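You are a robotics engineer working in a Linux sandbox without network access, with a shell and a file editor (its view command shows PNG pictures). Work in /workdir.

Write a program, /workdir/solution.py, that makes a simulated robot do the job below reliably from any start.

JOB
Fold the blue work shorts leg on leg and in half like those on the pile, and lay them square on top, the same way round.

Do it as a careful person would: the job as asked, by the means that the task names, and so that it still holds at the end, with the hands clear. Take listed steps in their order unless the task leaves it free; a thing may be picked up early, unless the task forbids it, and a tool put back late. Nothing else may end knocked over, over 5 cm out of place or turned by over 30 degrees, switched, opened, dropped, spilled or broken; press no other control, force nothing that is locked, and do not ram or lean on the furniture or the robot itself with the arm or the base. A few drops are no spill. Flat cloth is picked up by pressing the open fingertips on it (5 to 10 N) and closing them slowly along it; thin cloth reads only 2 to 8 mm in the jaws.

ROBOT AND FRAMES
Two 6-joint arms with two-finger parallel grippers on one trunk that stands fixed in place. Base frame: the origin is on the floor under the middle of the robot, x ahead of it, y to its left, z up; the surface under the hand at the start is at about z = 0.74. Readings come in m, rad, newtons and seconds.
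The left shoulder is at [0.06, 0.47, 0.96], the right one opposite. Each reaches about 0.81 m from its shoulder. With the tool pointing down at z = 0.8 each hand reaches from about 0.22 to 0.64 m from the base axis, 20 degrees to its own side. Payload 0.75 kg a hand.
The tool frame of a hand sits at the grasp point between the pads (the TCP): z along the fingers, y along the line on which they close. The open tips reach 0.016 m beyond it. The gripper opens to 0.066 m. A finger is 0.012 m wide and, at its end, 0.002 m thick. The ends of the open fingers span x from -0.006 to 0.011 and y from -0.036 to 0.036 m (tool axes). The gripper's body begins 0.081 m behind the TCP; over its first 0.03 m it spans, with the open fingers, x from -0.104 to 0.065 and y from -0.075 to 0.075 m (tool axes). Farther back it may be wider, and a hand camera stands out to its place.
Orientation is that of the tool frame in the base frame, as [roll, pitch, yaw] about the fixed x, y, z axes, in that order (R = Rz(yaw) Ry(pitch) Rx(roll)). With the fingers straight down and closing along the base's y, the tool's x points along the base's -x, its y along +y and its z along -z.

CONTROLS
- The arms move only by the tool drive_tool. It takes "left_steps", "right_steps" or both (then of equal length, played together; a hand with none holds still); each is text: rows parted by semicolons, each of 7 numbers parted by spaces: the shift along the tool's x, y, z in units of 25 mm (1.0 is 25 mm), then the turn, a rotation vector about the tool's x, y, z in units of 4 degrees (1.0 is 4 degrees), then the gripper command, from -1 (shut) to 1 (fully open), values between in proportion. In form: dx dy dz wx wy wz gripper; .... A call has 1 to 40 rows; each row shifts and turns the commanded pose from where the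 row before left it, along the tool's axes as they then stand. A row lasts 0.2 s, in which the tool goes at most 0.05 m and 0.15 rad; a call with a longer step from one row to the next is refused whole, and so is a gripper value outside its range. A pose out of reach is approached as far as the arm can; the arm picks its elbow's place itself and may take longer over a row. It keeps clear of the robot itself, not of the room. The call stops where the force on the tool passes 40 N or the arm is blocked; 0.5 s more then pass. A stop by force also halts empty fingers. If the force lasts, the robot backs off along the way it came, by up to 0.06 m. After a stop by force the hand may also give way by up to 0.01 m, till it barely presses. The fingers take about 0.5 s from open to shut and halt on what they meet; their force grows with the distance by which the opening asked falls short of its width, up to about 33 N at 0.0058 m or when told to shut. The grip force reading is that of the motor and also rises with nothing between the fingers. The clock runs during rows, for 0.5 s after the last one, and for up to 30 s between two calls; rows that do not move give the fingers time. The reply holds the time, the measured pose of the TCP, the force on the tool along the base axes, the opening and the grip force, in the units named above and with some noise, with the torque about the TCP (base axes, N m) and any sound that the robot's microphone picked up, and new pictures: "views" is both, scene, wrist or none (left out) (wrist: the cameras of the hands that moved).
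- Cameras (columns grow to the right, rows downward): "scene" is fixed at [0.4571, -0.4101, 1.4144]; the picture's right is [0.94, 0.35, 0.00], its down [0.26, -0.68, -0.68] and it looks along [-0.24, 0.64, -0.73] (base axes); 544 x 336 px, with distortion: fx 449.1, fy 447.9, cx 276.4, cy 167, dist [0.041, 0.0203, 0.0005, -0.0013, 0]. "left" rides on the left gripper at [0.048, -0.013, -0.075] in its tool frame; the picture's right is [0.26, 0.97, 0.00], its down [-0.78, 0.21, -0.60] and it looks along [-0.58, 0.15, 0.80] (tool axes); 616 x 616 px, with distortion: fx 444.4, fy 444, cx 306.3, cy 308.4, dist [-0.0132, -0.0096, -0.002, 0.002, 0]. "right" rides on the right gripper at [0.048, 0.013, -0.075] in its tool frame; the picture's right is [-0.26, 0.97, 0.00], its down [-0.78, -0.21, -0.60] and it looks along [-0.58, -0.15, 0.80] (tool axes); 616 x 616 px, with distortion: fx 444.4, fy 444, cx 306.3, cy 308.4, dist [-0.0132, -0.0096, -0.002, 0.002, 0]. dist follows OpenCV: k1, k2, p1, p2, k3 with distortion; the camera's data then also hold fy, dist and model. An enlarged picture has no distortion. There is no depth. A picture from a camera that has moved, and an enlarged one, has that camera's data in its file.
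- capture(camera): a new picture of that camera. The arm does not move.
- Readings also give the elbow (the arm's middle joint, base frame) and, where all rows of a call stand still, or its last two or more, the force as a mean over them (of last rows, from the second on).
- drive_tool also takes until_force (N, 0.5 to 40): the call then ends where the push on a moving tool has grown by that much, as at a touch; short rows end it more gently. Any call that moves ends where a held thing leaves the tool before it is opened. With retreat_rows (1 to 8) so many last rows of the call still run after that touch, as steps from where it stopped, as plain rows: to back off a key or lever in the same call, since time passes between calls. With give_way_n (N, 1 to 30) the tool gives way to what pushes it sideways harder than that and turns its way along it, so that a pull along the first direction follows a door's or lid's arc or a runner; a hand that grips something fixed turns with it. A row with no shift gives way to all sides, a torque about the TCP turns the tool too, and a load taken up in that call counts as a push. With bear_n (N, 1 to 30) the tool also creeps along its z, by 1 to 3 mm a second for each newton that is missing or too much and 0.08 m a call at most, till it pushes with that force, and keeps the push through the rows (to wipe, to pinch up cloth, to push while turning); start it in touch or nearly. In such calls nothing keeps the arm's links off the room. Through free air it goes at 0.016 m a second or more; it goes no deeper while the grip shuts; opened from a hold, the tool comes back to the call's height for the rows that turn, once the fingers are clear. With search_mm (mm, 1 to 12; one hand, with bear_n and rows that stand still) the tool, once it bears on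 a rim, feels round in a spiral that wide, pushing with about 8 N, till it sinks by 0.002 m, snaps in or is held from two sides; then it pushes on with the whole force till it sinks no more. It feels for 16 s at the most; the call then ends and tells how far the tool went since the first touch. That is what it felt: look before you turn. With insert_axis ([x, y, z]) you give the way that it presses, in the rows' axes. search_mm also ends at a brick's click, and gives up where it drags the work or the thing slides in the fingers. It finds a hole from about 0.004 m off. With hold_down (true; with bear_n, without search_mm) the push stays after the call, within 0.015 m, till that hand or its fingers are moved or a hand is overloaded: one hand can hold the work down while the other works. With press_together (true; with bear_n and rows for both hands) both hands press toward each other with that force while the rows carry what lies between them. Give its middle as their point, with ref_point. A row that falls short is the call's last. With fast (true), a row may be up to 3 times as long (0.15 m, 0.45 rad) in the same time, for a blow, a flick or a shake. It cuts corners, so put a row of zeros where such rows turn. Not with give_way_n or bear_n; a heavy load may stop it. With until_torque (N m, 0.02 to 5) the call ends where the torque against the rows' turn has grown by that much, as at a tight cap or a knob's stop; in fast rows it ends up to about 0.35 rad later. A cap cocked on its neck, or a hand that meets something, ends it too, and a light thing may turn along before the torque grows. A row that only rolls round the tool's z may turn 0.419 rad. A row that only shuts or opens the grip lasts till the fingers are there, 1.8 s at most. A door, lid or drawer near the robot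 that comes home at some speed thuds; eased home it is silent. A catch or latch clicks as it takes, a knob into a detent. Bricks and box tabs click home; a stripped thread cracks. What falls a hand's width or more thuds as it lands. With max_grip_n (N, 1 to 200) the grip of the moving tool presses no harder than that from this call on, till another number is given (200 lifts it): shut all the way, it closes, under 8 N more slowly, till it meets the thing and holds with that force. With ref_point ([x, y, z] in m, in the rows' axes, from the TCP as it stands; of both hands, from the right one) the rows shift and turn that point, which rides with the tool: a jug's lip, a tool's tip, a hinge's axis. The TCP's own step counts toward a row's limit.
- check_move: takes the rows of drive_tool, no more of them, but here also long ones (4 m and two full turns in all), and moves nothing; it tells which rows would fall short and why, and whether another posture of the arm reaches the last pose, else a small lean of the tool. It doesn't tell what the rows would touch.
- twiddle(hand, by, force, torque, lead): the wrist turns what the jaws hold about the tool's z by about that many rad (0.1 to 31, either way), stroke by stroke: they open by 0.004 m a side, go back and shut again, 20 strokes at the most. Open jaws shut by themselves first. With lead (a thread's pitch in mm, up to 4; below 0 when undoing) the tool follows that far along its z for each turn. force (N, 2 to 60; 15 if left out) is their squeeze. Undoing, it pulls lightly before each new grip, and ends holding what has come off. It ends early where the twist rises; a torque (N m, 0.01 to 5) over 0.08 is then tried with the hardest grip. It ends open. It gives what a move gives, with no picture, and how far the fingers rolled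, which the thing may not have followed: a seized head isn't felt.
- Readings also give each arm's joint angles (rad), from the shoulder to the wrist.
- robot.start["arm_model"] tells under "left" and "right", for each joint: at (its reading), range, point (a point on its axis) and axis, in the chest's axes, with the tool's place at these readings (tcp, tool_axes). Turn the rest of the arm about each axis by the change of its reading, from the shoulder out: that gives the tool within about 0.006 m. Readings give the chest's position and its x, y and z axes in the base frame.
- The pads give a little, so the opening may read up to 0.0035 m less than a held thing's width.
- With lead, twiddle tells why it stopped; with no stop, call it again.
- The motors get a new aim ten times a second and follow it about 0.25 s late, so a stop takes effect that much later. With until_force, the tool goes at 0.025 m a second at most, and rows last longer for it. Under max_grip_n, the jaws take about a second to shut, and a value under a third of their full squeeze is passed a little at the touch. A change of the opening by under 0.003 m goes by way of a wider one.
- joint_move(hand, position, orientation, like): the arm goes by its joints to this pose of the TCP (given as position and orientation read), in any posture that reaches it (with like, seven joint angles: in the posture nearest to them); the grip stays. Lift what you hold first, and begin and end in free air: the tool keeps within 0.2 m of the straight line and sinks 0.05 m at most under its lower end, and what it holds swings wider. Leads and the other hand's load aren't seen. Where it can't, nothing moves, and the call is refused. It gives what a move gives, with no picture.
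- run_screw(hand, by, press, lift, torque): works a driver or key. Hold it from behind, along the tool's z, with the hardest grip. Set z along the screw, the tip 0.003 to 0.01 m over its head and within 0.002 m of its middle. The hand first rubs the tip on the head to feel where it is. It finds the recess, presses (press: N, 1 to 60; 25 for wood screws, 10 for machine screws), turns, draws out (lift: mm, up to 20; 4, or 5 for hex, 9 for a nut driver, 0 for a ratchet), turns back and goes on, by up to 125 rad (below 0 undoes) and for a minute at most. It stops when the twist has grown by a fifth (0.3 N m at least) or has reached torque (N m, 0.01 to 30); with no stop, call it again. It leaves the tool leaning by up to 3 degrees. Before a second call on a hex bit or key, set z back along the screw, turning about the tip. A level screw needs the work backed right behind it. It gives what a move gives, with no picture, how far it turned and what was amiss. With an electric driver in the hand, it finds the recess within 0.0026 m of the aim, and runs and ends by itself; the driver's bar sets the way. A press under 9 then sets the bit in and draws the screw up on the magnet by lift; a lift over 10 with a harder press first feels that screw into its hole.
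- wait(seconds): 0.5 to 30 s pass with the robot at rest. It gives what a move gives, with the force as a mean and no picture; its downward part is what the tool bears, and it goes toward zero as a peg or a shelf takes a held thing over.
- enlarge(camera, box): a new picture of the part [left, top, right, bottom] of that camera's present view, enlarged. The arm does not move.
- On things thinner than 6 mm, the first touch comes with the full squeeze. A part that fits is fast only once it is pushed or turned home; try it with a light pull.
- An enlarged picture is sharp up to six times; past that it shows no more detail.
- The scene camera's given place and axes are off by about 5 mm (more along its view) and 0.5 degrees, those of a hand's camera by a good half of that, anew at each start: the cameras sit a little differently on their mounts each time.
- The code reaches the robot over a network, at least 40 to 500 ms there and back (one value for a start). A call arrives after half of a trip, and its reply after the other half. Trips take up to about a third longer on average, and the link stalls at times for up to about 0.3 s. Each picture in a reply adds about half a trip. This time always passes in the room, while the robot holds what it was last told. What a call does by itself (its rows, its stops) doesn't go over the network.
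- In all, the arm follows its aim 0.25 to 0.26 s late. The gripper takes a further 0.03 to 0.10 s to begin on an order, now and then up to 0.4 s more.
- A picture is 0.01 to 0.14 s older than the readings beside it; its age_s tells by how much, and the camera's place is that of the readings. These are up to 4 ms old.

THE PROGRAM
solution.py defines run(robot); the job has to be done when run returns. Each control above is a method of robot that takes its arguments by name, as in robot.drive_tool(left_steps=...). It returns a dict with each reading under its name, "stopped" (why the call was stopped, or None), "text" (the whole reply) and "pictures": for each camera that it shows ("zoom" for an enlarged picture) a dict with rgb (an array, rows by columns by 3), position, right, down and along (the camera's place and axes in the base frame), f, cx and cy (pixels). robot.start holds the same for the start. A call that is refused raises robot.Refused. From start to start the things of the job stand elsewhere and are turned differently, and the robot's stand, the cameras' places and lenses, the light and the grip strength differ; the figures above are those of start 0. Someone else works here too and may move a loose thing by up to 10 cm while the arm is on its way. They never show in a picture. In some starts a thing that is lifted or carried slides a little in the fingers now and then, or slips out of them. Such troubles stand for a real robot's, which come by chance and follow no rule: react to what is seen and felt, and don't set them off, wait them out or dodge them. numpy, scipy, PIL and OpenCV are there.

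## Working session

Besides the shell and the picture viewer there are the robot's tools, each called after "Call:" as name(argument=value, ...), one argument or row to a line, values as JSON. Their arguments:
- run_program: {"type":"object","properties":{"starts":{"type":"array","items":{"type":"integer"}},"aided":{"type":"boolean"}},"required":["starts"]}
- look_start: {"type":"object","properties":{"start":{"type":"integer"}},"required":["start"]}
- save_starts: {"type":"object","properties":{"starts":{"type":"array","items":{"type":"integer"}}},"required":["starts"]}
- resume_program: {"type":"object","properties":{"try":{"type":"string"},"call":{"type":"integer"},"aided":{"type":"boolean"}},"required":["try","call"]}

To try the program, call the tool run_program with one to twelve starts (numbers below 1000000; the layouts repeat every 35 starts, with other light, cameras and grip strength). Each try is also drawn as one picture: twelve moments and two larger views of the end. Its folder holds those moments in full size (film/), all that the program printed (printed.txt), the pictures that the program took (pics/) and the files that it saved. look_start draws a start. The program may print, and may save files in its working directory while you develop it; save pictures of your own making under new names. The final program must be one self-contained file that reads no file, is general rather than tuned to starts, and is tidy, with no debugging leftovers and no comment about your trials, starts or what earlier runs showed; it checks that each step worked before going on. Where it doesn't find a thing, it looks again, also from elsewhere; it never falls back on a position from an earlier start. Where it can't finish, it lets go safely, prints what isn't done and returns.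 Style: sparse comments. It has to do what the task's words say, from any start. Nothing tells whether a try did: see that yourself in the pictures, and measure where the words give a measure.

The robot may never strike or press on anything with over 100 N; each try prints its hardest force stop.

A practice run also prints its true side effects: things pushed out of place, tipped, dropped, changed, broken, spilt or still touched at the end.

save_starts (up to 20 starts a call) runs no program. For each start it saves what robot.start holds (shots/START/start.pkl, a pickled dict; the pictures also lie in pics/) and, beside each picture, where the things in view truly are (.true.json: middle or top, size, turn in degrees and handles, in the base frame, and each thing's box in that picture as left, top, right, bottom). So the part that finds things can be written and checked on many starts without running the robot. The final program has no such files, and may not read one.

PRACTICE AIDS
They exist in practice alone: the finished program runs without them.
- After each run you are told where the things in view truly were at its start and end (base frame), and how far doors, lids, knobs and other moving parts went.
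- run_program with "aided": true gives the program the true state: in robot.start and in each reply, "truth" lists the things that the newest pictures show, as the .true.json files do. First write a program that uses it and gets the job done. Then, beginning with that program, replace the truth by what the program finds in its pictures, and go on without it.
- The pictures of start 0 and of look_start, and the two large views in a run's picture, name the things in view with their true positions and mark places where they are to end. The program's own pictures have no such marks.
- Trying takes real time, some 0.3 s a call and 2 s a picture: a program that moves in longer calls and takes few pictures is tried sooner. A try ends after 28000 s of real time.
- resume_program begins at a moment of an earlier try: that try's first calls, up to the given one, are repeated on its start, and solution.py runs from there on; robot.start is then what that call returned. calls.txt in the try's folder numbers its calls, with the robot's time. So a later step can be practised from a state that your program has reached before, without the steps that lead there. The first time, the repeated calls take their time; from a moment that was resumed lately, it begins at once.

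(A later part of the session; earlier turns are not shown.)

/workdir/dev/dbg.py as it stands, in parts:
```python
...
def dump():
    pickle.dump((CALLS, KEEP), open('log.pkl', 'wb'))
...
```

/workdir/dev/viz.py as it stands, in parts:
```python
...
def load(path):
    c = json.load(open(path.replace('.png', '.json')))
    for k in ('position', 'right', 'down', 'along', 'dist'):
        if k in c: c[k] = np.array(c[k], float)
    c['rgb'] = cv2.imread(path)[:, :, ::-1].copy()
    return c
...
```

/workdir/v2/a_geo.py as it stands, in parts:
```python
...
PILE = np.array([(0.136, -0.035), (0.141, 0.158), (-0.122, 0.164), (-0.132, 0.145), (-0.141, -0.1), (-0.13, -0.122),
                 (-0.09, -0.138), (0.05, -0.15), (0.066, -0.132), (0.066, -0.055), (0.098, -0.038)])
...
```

View /workdir/pics/m.png

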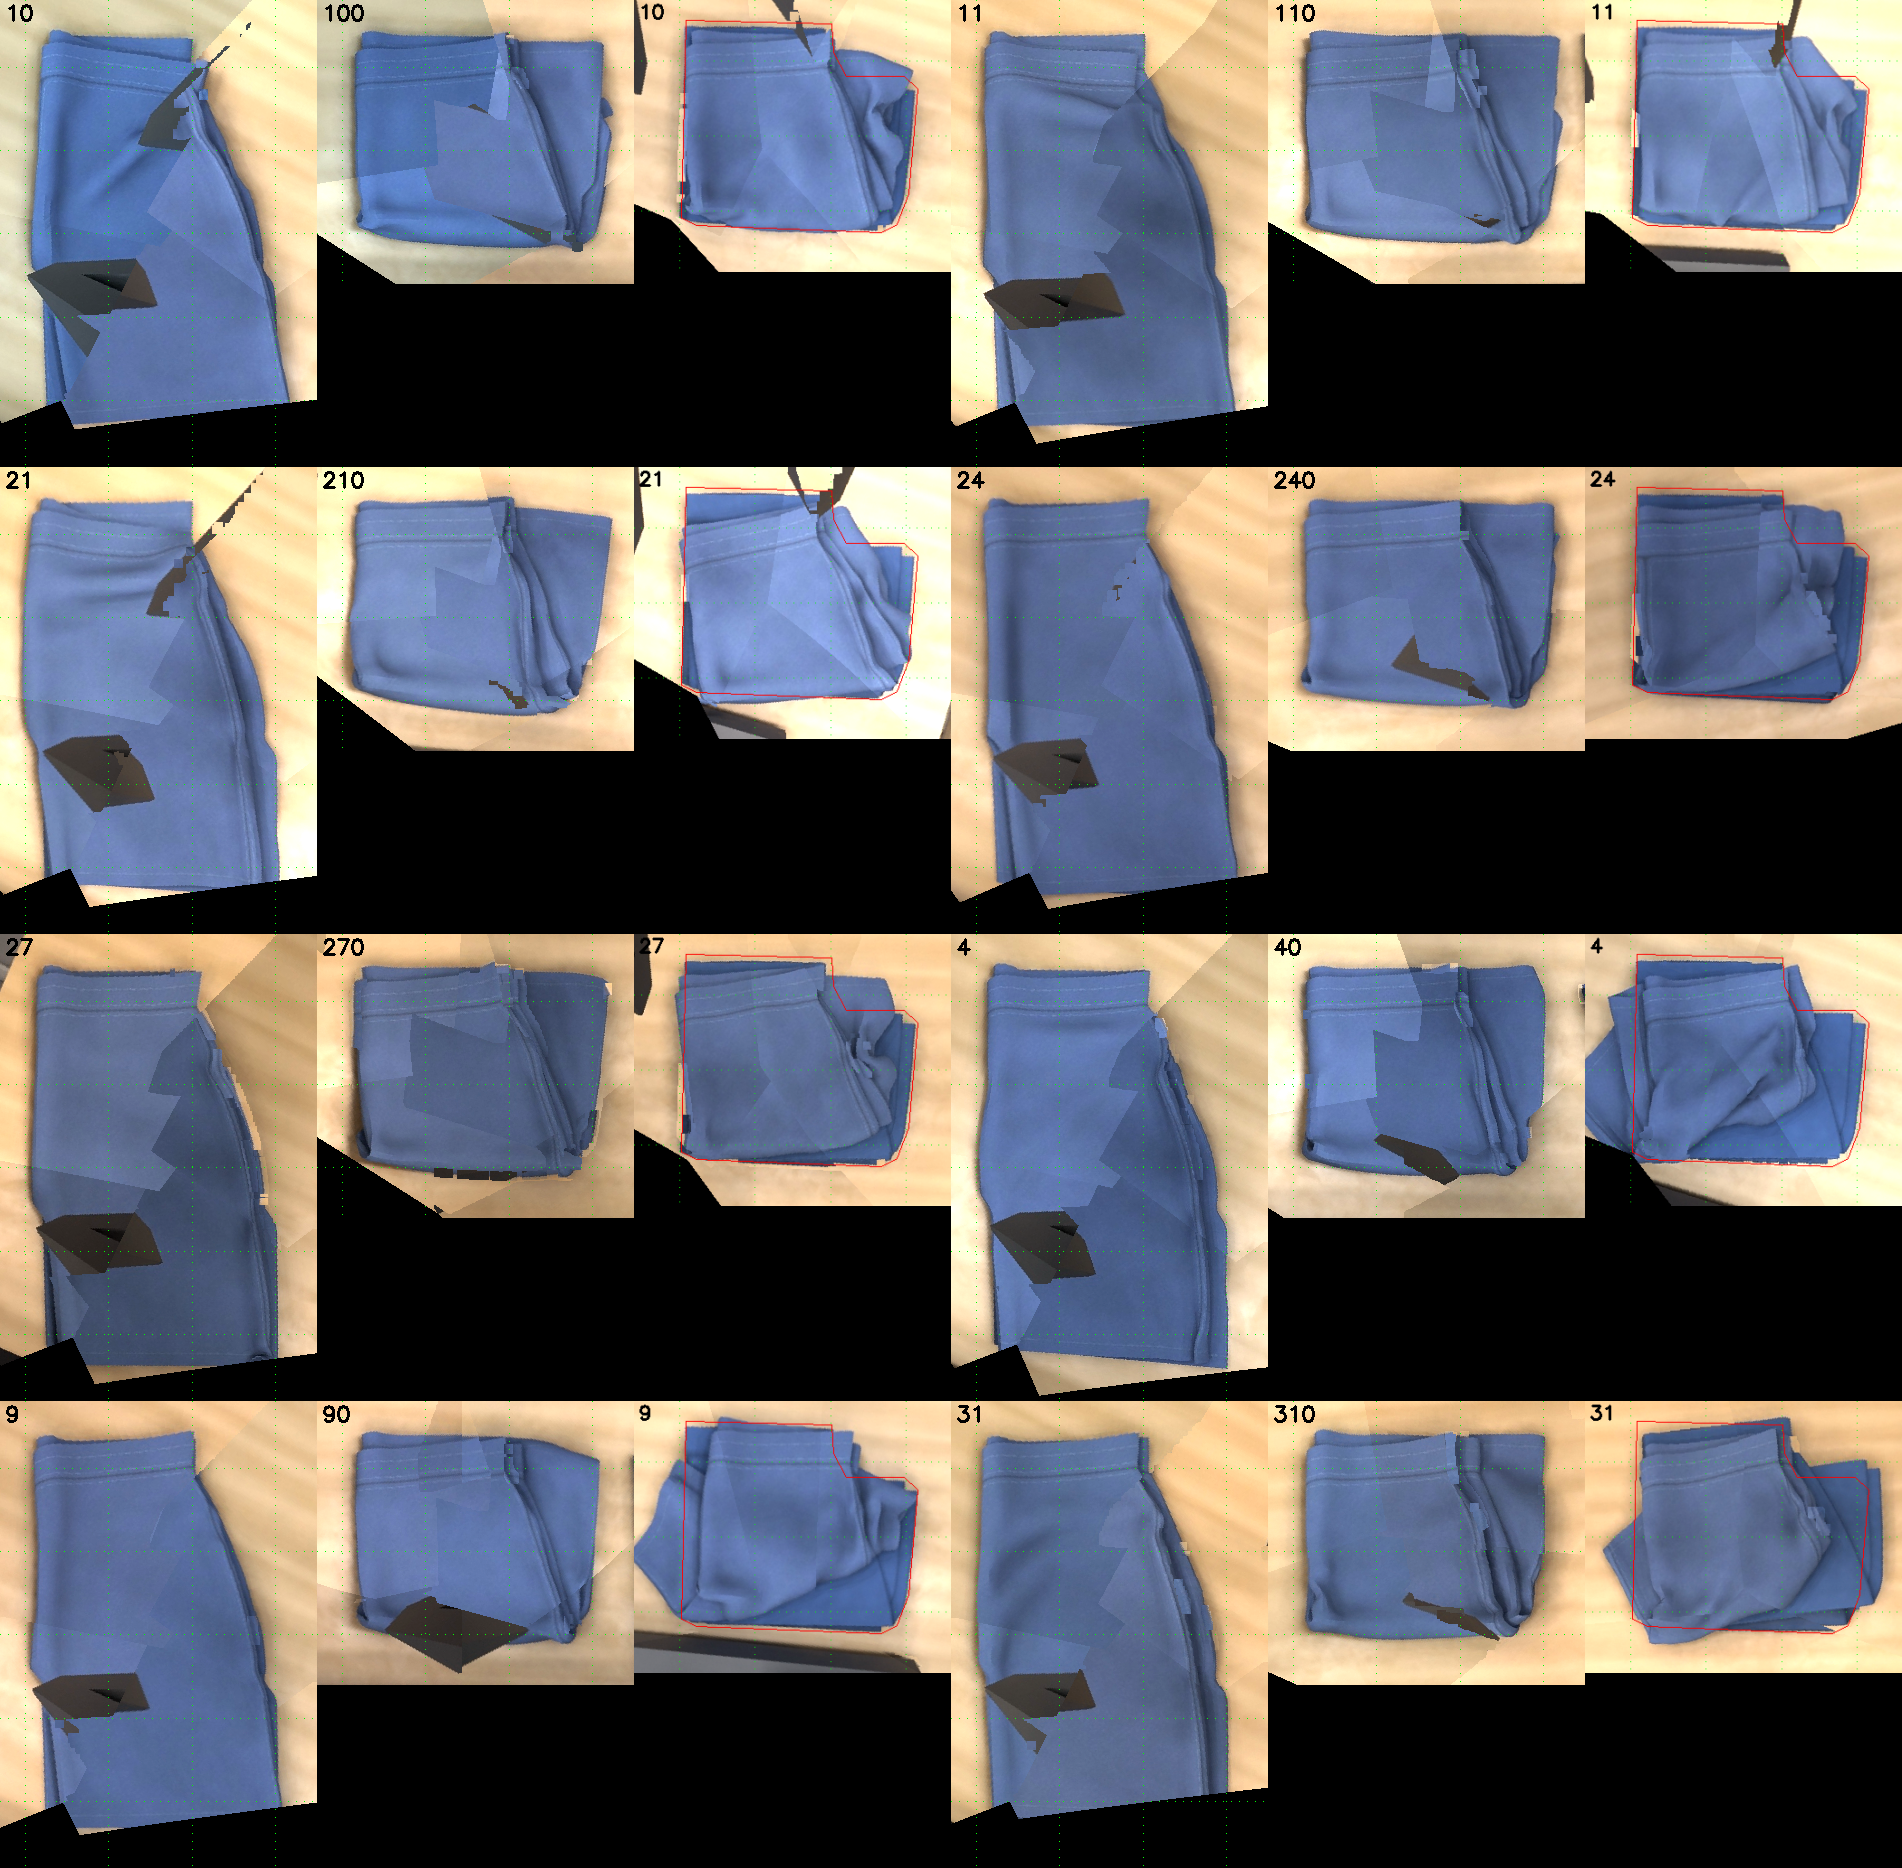

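```bash
cd /workdir; COLS=6 RES=0.0012 python3 dev/zoom.py 017 strip; cp pics/m.png pics/a.png; COLS=6 RES=0.0012 python3 dev/zoom.py 018 strip 6 7 20 26 11 21; python3 - <<'E'
import cv2,numpy as np
a=cv2.imread('/workdir/pics/a.png'); b=cv2.imread('/workdir/pics/m.png'); print(a.shape,b.shape)
w=max(a.shape[1],b.shape[1]); pad=lambda i:np.pad(i,((0,0),(0,w-i.shape[1]),(0,0)))
cv2.imwrite('/workdir/pics/m.png',np.vstack([pad(a),pad(b)]))
E
for d in runs/017_start* runs/018_start*; do echo $d $(head -1 $d/log.txt | cut -c1-70) $(grep PLACED $d/log.txt | sed 's/array//g'); done
```

```text
(934, 1902, 3) (467, 1902, 3)
runs/017_start109 layout 23 PLACED {'left': (([ 0.128, -0.211]), ([0.124, 0.212]), 0.0027), 'right': (([-0.216, -0.288]), ([-0.215, 0.298]), 0.0036)} 0.002991384786570345
runs/017_start145 layout 9 PLACED {'left': (([ 0.13, -0.21]), ([0.124, 0.212]), 0.0022), 'right': (([-0.217, -0.285]), ([-0.215, 0.298]), 0.0019)} 0.005800650373857014
runs/017_start181 layout 24 PLACED {'left': (([ 0.102, -0.224]), ([0.095, 0.227]), 0.0018), 'right': (([-0.216, -0.288]), ([-0.215, 0.298]), 0.0019)} 0.006236091497961888
runs/017_start219 layout 5 PLACED {'left': (([ 0.13 , -0.212]), ([0.124, 0.212]), 0.0022), 'right': (([-0.217, -0.284]), ([-0.215, 0.298]), 0.0035)} 0.005338158417849898
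runs/017_start259 layout 4 PLACED {'left': (([ 0.1 , -0.225]), ([0.095, 0.227]), 0.0022), 'right': (([-0.217, -0.288]), ([-0.215, 0.298]), 0.0042)} 0.005441921055931881
runs/017_start298 layout 27 PLACED {'left': (([ 0.128, -0.214]), ([0.124, 0.212]), 0.0023), 'right': (([-0.215, -0.287]), ([-0.215, 0.298]), 0.003)} 0.0015845067772869374
runs/017_start337 layout 19 PLACED {'left': (([ 0.099, -0.227]), ([0.095, 0.227]), 0.0019), 'right': (([-0.217, -0.287]), ([-0.215, 0.298]), 0.0021)} 0.004017942213514031
runs/017_start35 layout 0 PLACED {'left': (([ 0.103, -0.225]), ([0.095, 0.227]), 0.0019), 'right': (([-0.213, -0.284]), ([-0.215, 0.298]), 0.0019)} 0.003720048071059351
runs/017_start377 layout 34 PLACED {'left': (([ 0.13 , -0.214]), ([0.124, 0.212]), 0.0021), 'right': (([-0.221, -0.291]), ([-0.215, 0.298]), 0.002)} 0.009616377612732646
runs/017_start406 layout 4 PLACED {'left': (([ 0.102, -0.228]), ([0.095, 0.227]), 0.0016), 'right': (([-0.214, -0.286]), ([-0.215, 0.298]), 0.0024)} 0.0037328256349363157
runs/017_start446 layout 27 PLACED {'left': (([ 0.129, -0.211]), ([0.124, 0.212]), 0.0025), 'right': (([-0.221, -0.289]), ([-0.215, 0.298]), 0.0019)} 0.009534681668559525
runs/017_start72 layout 25 PLACED {'left': (([ 0.1 , -0.218]), ([0.093, 0.222]), 0.0014), 'right': (([-0.214, -0.287]), ([-0.215, 0.298]), 0.0019)} 0.004341140296444385
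runs/018_start10 {'ul': 0.13, 'ls': 1.0, 'rs': 0.925, 'tilt': 0.4, 'hv': -0.24, 'h': 0. PLACED {'left': (([ 0.124, -0.208]), ([0.119, 0.215]), 0.0023), 'right': (([-0.219, -0.271]), ([-0.215, 0.298]), 0.0018)}
runs/018_start11 {'ul': 0.13, 'ls': 1.0, 'rs': 0.925, 'tilt': 0.4, 'hv': -0.24, 'h': 0. PLACED {'left': (([ 0.123, -0.208]), ([0.119, 0.215]), 0.0021), 'right': (([-0.219, -0.274]), ([-0.215, 0.298]), 0.002)}
runs/018_start20 {'ul': 0.13, 'ls': 1.0, 'rs': 0.89, 'tilt': 0.4, 'hv': -0.24, 'h': 0.1 PLACED {'left': (([ 0.124, -0.206]), ([0.119, 0.215]), 0.0021), 'right': (([-0.22, -0.26]), ([-0.215, 0.298]), 0.0023)}
runs/018_start21 {'ul': 0.13, 'ls': 1.0, 'rs': 0.89, 'tilt': 0.4, 'hv': -0.24, 'h': 0.0 PLACED {'left': (([ 0.126, -0.211]), ([0.119, 0.215]), 0.0021), 'right': (([-0.221, -0.262]), ([-0.215, 0.298]), 0.0015)}
runs/018_start24 {'ul': 0.13, 'ls': 1.0, 'rs': 0.925, 'tilt': 0.4, 'hv': -0.24, 'h': 0. PLACED {'left': (([ 0.127, -0.212]), ([0.119, 0.215]), 0.0021), 'right': (([-0.218, -0.273]), ([-0.215, 0.298]), 0.0022)}
runs/018_start26 {'ul': 0.13, 'ls': 1.0, 'rs': 0.925, 'tilt': 0.15, 'hv': -0.24, 'h': 0 PLACED {'left': (([ 0.126, -0.213]), ([0.119, 0.215]), 0.0021), 'right': (([-0.223, -0.277]), ([-0.215, 0.298]), 0.0019)}
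runs/018_start27 {'ul': 0.13, 'ls': 1.0, 'rs': 0.89, 'tilt': 0.15, 'hv': -0.24, 'h': 0. PLACED {'left': (([ 0.126, -0.212]), ([0.119, 0.215]), 0.0018), 'right': (([-0.224, -0.263]), ([-0.215, 0.298]), 0.0032)}
runs/018_start31 {'ul': 0.13, 'ls': 1.0, 'rs': 0.89, 'tilt': 0.4, 'hv': -0.24, 'h': 0.0 PLACED {'left': (([ 0.127, -0.209]), ([0.119, 0.215]), 0.0029), 'right': (([-0.219, -0.26 ]), ([-0.215, 0.298]), 0.0014)}
runs/018_start4 {'ul': 0.13, 'ls': 1.0, 'rs': 0.89, 'tilt': 0.15, 'hv': -0.24, 'h': 0. PLACED {'left': (([ 0.125, -0.21 ]), ([0.119, 0.215]), 0.0024), 'right': (([-0.223, -0.261]), ([-0.215, 0.298]), 0.0017)}
runs/018_start6 {'ul': 0.13, 'ls': 1.0, 'rs': 0.89, 'tilt': 0.15, 'hv': -0.24, 'h': 0. PLACED {'left': (([ 0.123, -0.21 ]), ([0.119, 0.215]), 0.002), 'right': (([-0.225, -0.26 ]), ([-0.215, 0.298]), 0.0013)}
runs/018_start7 {'ul': 0.13, 'ls': 1.0, 'rs': 0.925, 'tilt': 0.15, 'hv': -0.24, 'h': 0 PLACED {'left': (([ 0.123, -0.209]), ([0.119, 0.215]), 0.003), 'right': (([-0.222, -0.266]), ([-0.215, 0.298]), 0.0022)}
runs/018_start9 {'ul': 0.13, 'ls': 1.0, 'rs': 0.925, 'tilt': 0.15, 'hv': -0.24, 'h': 0 PLACED {'left': (([ 0.128, -0.209]), ([0.119, 0.215]), 0.0022), 'right': (([-0.223, -0.271]), ([-0.215, 0.298]), 0.0024)}
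```

View /workdir/pics/m.png

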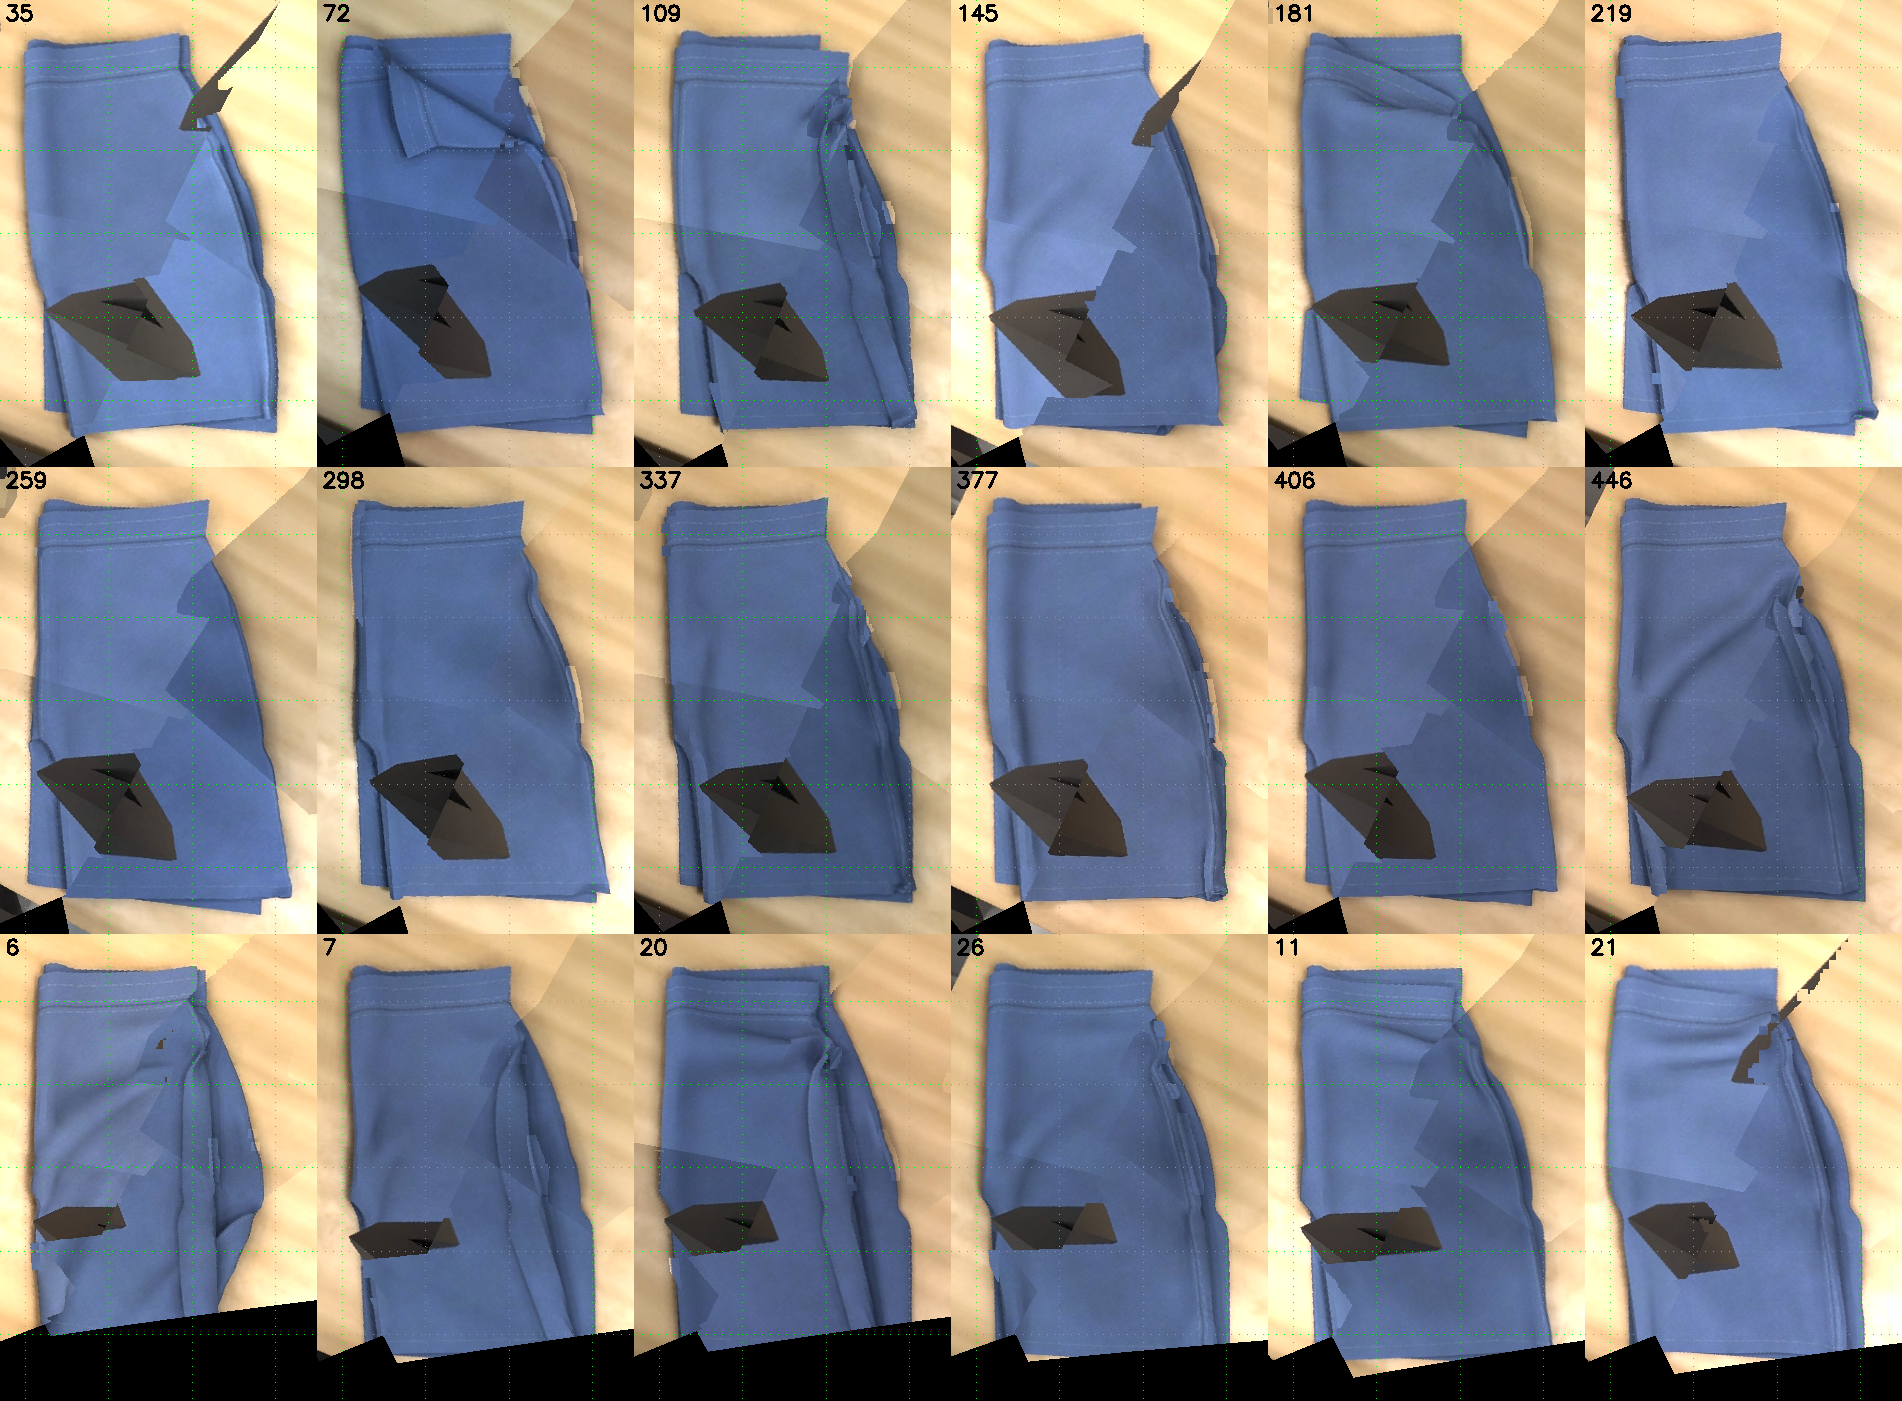

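```bash
cd /workdir; cp -r v2 v2_018; ls shots | tr '\n' ' '; cat > dev/piles.py <<'E'
import json,glob,numpy as np,re,pickle
out={}
for n in range(35):
    P=[];C=None
    for f in glob.glob(f'/workdir/shots/{n}/pics/*.true.json'):
        for t in json.load(open(f))['things']:
            if 'folded' in t['name'] and t['centre'][2]>0.76: P.append((t['centre'][0],t['centre'][1],t['yaw']+90))
            if 'blue' in t['name']: C=t['centre'][:2]
    out[n]=(P[0] if P else None,C)
    print(n,out[n])
pickle.dump(out,open('/workdir/dev/piles.pkl','wb'))
E
python3 dev/piles.py
```

```text
0 1 10 11 12 13 14 15 16 17 18 19 2 20 21 22 23 24 25 26 27 28 29 3 30 31 32 33 34 4 5 6 7 8 9 0 (None, [0.418, -0.01])
1 ((0.427, -0.535, -10.0), [0.418, -0.01])
2 (None, [0.418, -0.01])
3 (None, [0.418, -0.01])
4 (None, [0.418, -0.01])
5 ((0.387, -0.465, -2.0), [0.468, 0.09])
6 (None, [0.418, 0.09])
7 ((0.431, -0.457, 2.0), [0.468, 0.04])
8 ((0.398, -0.564, 6.0), [0.418, -0.06])
9 (None, [0.418, 0.09])
10 (None, [0.418, -0.01])
11 ((0.35, -0.556, 3.0), [0.418, -0.06])
12 (None, [0.468, 0.04])
13 ((0.397, -0.579, -9.0), [0.418, -0.01])
14 (None, [0.468, -0.06])
15 ((0.425, -0.578, 6.0), [0.418, -0.06])
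16 ((0.448, -0.563, -15.0), [0.418, -0.01])
17 ((0.427, -0.542, -7.0), [0.418, -0.01])
18 (None, [0.418, -0.06])
19 (None, [0.434, 0.055])
20 ((0.353, -0.455, -2.0), [0.418, 0.09])
21 (None, [0.418, -0.01])
22 (None, [0.418, -0.01])
23 (None, [0.418, -0.01])
24 ((0.441, -0.443, -17.0), [0.418, 0.09])
25 (None, [0.418, -0.01])
26 (None, [0.418, -0.11])
27 (None, [0.468, -0.11])
28 (None, [0.418, -0.01])
29 (None, [0.418, -0.01])
30 (None, [0.468, 0.04])
31 ((0.493, -0.474, -5.0), [0.468, 0.04])
32 ((0.433, -0.54, -9.0), [0.418, -0.01])
33 (None, [0.418, -0.01])
34 ((0.375, -0.577, -6.0), [0.418, -0.06])
```

```bash
cd /workdir; cat > dev/piles.py <<'E'
import json,glob,numpy as np,re,pickle
out={}
for f in sorted(glob.glob('/workdir/runs/01[3-8]_start*/log.txt')):
    n=int(f.split('start')[1].split('/')[0]); t=open(f).read()
    m=re.findall(r'^PILE \[([^\]]*)\]',t,re.M); s=re.findall(r'^SURVEY \[([^\]]*)\]',t,re.M)
    if m and s: out[n]=(np.array(m[-1].split(),float),np.array(s[-1].split(),float))
for n in range(35):
    if n in out: continue
    for f in glob.glob(f'/workdir/shots/{n}/pics/*.true.json'):
        T=json.load(open(f))['things']; P=[t for t in T if 'folded' in t['name'] and t['centre'][2]>0.76]; C=[t for t in T if 'blue' in t['name']]
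        if P and C: out[n]=(np.array([*P[0]['centre'][:2],np.radians(P[0]['yaw']+90)]),np.array([*C[0]['centre'][:2],0]))
for n in sorted(out): print(n,out[n])
pickle.dump(out,open('/workdir/dev/piles.pkl','wb'))
E
python3 dev/piles.py; grep -h "LOCATE 13" runs/018*/log.txt | head -20; grep -h "hang_and_lay r" runs/018*/log.txt runs/017*/log.txt | cut -c1-140 | head -40
```

```text
1 (array([ 0.427     , -0.535     , -0.17453293]), array([ 0.418, -0.01 ,  0.   ]))
3 (array([ 0.454, -0.531, -0.23 ]), array([ 0.429, -0.011,  0.004]))
4 (array([ 0.377, -0.536,  0.3  ]), array([ 0.418, -0.011,  0.002]))
5 (array([ 0.387     , -0.465     , -0.03490659]), array([0.468, 0.09 , 0.   ]))
6 (array([ 0.411, -0.454, -0.052]), array([0.429, 0.089, 0.006]))
7 (array([ 0.434, -0.456,  0.031]), array([0.476, 0.042, 0.002]))
8 (array([ 0.398     , -0.564     ,  0.10471976]), array([ 0.418, -0.06 ,  0.   ]))
9 (array([ 0.337, -0.442,  0.085]), array([ 0.422,  0.091, -0.002]))
10 (array([ 0.424, -0.564,  0.215]), array([ 0.424, -0.007,  0.004]))
11 (array([ 0.352, -0.556,  0.044]), array([ 0.424, -0.055, -0.002]))
12 (array([ 0.442, -0.525,  0.018]), array([ 0.47 ,  0.044, -0.006]))
13 (array([ 0.397     , -0.579     , -0.15707963]), array([ 0.418, -0.01 ,  0.   ]))
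15 (array([ 0.425     , -0.578     ,  0.10471976]), array([ 0.418, -0.06 ,  0.   ]))
16 (array([ 0.448     , -0.563     , -0.26179939]), array([ 0.418, -0.01 ,  0.   ]))
17 (array([ 0.418, -0.543, -0.137]), array([ 0.418, -0.009, -0.006]))
19 (array([ 0.425, -0.56 , -0.117]), array([0.437, 0.059, 0.045]))
20 (array([ 0.353, -0.454, -0.034]), array([0.421, 0.095, 0.008]))
21 (array([ 0.362, -0.58 ,  0.279]), array([ 0.423, -0.016, -0.002]))
24 (array([ 0.443, -0.443, -0.3  ]), array([0.426, 0.092, 0.004]))
26 (array([ 0.382, -0.672, -0.391]), array([ 0.424, -0.11 , -0.005]))
27 (array([ 0.398, -0.669,  0.024]), array([ 0.47 , -0.111, -0.006]))
31 (array([ 0.492, -0.472, -0.081]), array([0.471, 0.045, 0.001]))
32 (array([ 0.433     , -0.54      , -0.15707963]), array([ 0.418, -0.01 ,  0.   ]))
34 (array([ 0.375     , -0.577     , -0.10471976]), array([ 0.418, -0.06 ,  0.   ]))
35 (array([ 0.461, -0.532, -0.284]), array([ 0.422, -0.006,  0.016]))
72 (array([ 0.439, -0.58 , -0.282]), array([ 0.422, -0.008,  0.006]))
109 (array([ 0.377, -0.536,  0.299]), array([ 0.419, -0.01 ,  0.003]))
145 (array([ 0.388, -0.462, -0.027]), array([0.47 , 0.093, 0.006]))
181 (array([ 0.411, -0.454, -0.064]), array([0.429, 0.091, 0.005]))
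219 (array([ 0.338, -0.441,  0.084]), array([ 0.419,  0.093, -0.003]))
259 (array([ 0.455, -0.625, -0.2  ]), array([ 0.469, -0.065, -0.001]))
298 (array([ 0.455, -0.629, -0.229]), array([ 0.417, -0.058,  0.001]))
337 (array([ 0.406, -0.591, -0.12 ]), array([ 0.423, -0.014, -0.008]))
377 (array([ 0.396, -0.671,  0.027]), array([ 0.471, -0.112, -0.004]))
406 (array([ 0.361, -0.579,  0.284]), array([ 0.423, -0.015,  0.001]))
446 (array([ 0.382, -0.673, -0.387]), array([ 0.425, -0.109, -0.003]))
LOCATE 13 [0.412 0.18  0.425] 1.48 [1067.25    0.      0.25]
LOCATE 13 [0.406 0.186 0.397] 1.46 [1090.75    0.      0.  ]
LOCATE 13 [0.412 0.182 0.408] 1.24 [1053.25    0.      0.  ]
LOCATE 13 [0.399 0.183 0.48 ] 1.34 [1077.75    1.5     0.25]
LOCATE 13 [0.384 0.182 0.527] 1.18 [1047.5    25.75    0.  ]
LOCATE 13 [0.406 0.185 0.413] 1.22 [1089.25    2.75    0.5 ]
LOCATE 13 [0.415 0.182 0.387] 1.72 [1115.5    0.     0. ]
LOCATE 13 [0.409 0.177 0.458] 1.44 [1093.75    0.75    0.  ]
LOCATE 13 [0.41  0.177 0.457] 1.46 [1093.75    1.      0.  ]
LOCATE 13 [0.409 0.178 0.46 ] 1.46 [1097.75    0.75    0.  ]
LOCATE 13 [0.41  0.178 0.458] 1.44 [1090.5    1.     0. ]
LOCATE 13 [0.405 0.183 0.413] 1.6 [1104.    0.    0.]
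LOCATE 13 [0.412 0.183 0.428] 1.22 [1062.5    0.     0. ]
LOCATE 13 [0.403 0.176 0.432] 1.34 [1105.75    3.5     0.  ]
LOCATE 13 [0.4   0.186 0.413] 1.06 [975.75  41.25   0.  ]
LOCATE 13 [0.42  0.207 0.37 ] 1.26 [987.5   75.75   0.  ]
LOCATE 13 [0.413 0.185 0.407] 1.32 [1094.     0.5    0. ]
LOCATE 13 [0.401 0.187 0.441] 1.48 [1088.5    5.5    0. ]
LOCATE 13 [0.413 0.184 0.416] 1.6600000000000001 [1101.25    0.      0.  ]
#36 [105.4] hang_and_lay r p=[ 0.498 -0.267  0.985] e=[-7. 15. -5.] tilt=27 F=[6.1, 9.6, 0.8] w=0.0077
#37 [110.3] hang_and_lay r p=[ 0.268 -0.273  0.771] e=[3. 4. 7.] tilt=20 F=[-2.1, 0.5, 1.8] w=0.0037
#36 [100.8] hang_and_lay r p=[ 0.5   -0.283  0.986] e=[-5. 13. -4.] tilt=29 F=[6.9, 10.2, 1.2] w=0.008
#37 [105.7] hang_and_lay r p=[ 0.267 -0.28   0.771] e=[2. 7. 7.] tilt=24 F=[-2.5, 7.1, 0.9] w=0.008
#54 [170.6] hang_and_lay r p=[ 0.51  -0.034  0.997] e=[  4. 173.   7.] tilt=44 F=[-9.7, -5.9, -3.1] w=0.0
#55 [173.8] hang_and_lay r p=[ 0.508 -0.205  0.979] e=[  2.   2. -11.] tilt=38 F=[5.8, 2.3, 0.2] w=0.0
#56 [178.7] hang_and_lay r p=[ 0.27  -0.185  0.765] e=[3. 3. 1.] tilt=21 F=[-1.8, -1.8, 2.9] w=0.0
#80 [239.4] hang_and_lay r p=[ 0.505 -0.206  0.996] e=[-1.  2.  6.] tilt=18 F=[0.9, 0.1, 2.4] w=0.0023
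#81 [244.4] hang_and_lay r p=[ 0.271 -0.185  0.77 ] e=[4. 4. 6.] tilt=18 F=[1.6, 0.6, 2.7] w=0.0023
#34 [108.9] hang_and_lay r p=[ 0.496 -0.27   0.984] e=[-9. 18. -6.] tilt=24 F=[7.6, 13.0, 2.1] w=0.006
#35 [113.8] hang_and_lay r p=[ 0.268 -0.273  0.772] e=[ 3. 11.  8.] tilt=20 F=[3.6, 7.6, 1.8] w=0.0046
#38 [101.5] hang_and_lay r p=[ 0.616 -0.164  0.999] e=[-6.  8.  9.] tilt=34 F=[0.9, 5.7, 1.6] w=0.0067
#39 [106.4] hang_and_lay r p=[ 0.39  -0.115  0.778] e=[ 3.  8. 14.] tilt=31 F=[3.1, 8.2, 0.8] w=0.0068
#38 [92.8] hang_and_lay r p=[ 0.511 -0.303  0.987] e=[-6. 17. -3.] tilt=36 F=[6.8, 11.6, 0.5] w=0.006
#39 [97.4] hang_and_lay r p=[ 0.281 -0.297  0.774] e=[ 3. 11. 10.] tilt=30 F=[0.1, 11.9, 2.2] w=0.0062
#36 [98.1] hang_and_lay r p=[ 0.637 -0.155  0.998] e=[-10.  13.   8.] tilt=40 F=[0.8, 6.4, 1.1] w=0.0061
#37 [102.7] hang_and_lay r p=[ 0.408 -0.134  0.776] e=[ 0. 11. 12.] tilt=31 F=[2.4, 9.6, 0.3] w=0.0061
#34 [97.9] hang_and_lay r p=[ 0.498 -0.229  0.979] e=[ -7.  18. -11.] tilt=23 F=[7.3, 12.1, 0.6] w=0.0081
#35 [102.7] hang_and_lay r p=[ 0.268 -0.23   0.774] e=[ 3. 12. 10.] tilt=20 F=[1.5, 8.7, 1.6] w=0.0081
#43 [139.1] hang_and_lay r p=[ 0.563 -0.193  0.975] e=[ -6.  14. -15.] tilt=31 F=[9.9, 9.0, 1.7] w=0.0036
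#44 [144.1] hang_and_lay r p=[ 0.333 -0.179  0.773] e=[2. 9. 9.] tilt=27 F=[2.8, 8.5, 1.7] w=0.0036
#53 [171.8] hang_and_lay r p=[ 0.558 -0.196  0.989] e=[-11.  12.  -1.] tilt=20 F=[-11.3, 1.3, -4.8] w=0.0039
#54 [176.8] hang_and_lay r p=[ 0.329 -0.178  0.775] e=[-2. 10. 11.] tilt=19 F=[3.3, 10.6, 0.5] w=0.0038
#45 [121.8] hang_and_lay r p=[ 0.552 -0.196  0.98 ] e=[ -7.   4. -10.] tilt=26 F=[11.1, 6.9, 2.1] w=0.0019
#46 [126.5] hang_and_lay r p=[ 0.322 -0.186  0.774] e=[ 2.  4. 10.] tilt=24 F=[1.4, 0.6, 2.2] w=0.0019
#55 [151.4] hang_and_lay r p=[ 0.553 -0.202  1.   ] e=[-7. -2. 10.] tilt=19 F=[0.2, 0.7, 1.2] w=0.0018
#56 [156.0] hang_and_lay r p=[ 0.32  -0.19   0.773] e=[ 0. -0.  9.] tilt=19 F=[2.1, 2.2, 2.0] w=0.0018
#65 [179.0] hang_and_lay r p=[ 0.552 -0.204  0.998] e=[-7. -4.  8.] tilt=19 F=[2.5, 2.0, 3.1] w=0.004
#66 [183.7] hang_and_lay r p=[ 0.323 -0.191  0.774] e=[ 3. -1. 10.] tilt=18 F=[1.5, 0.6, 3.0] w=0.004
#35 [95.8] hang_and_lay r p=[ 0.494 -0.158  0.978] e=[-11.  19. -12.] tilt=26 F=[9.1, 14.3, 0.2] w=0.0069
#36 [100.2] hang_and_lay r p=[ 0.265 -0.16   0.775] e=[ 0. 12. 11.] tilt=21 F=[0.1, 6.6, 0.9] w=0.0071
```

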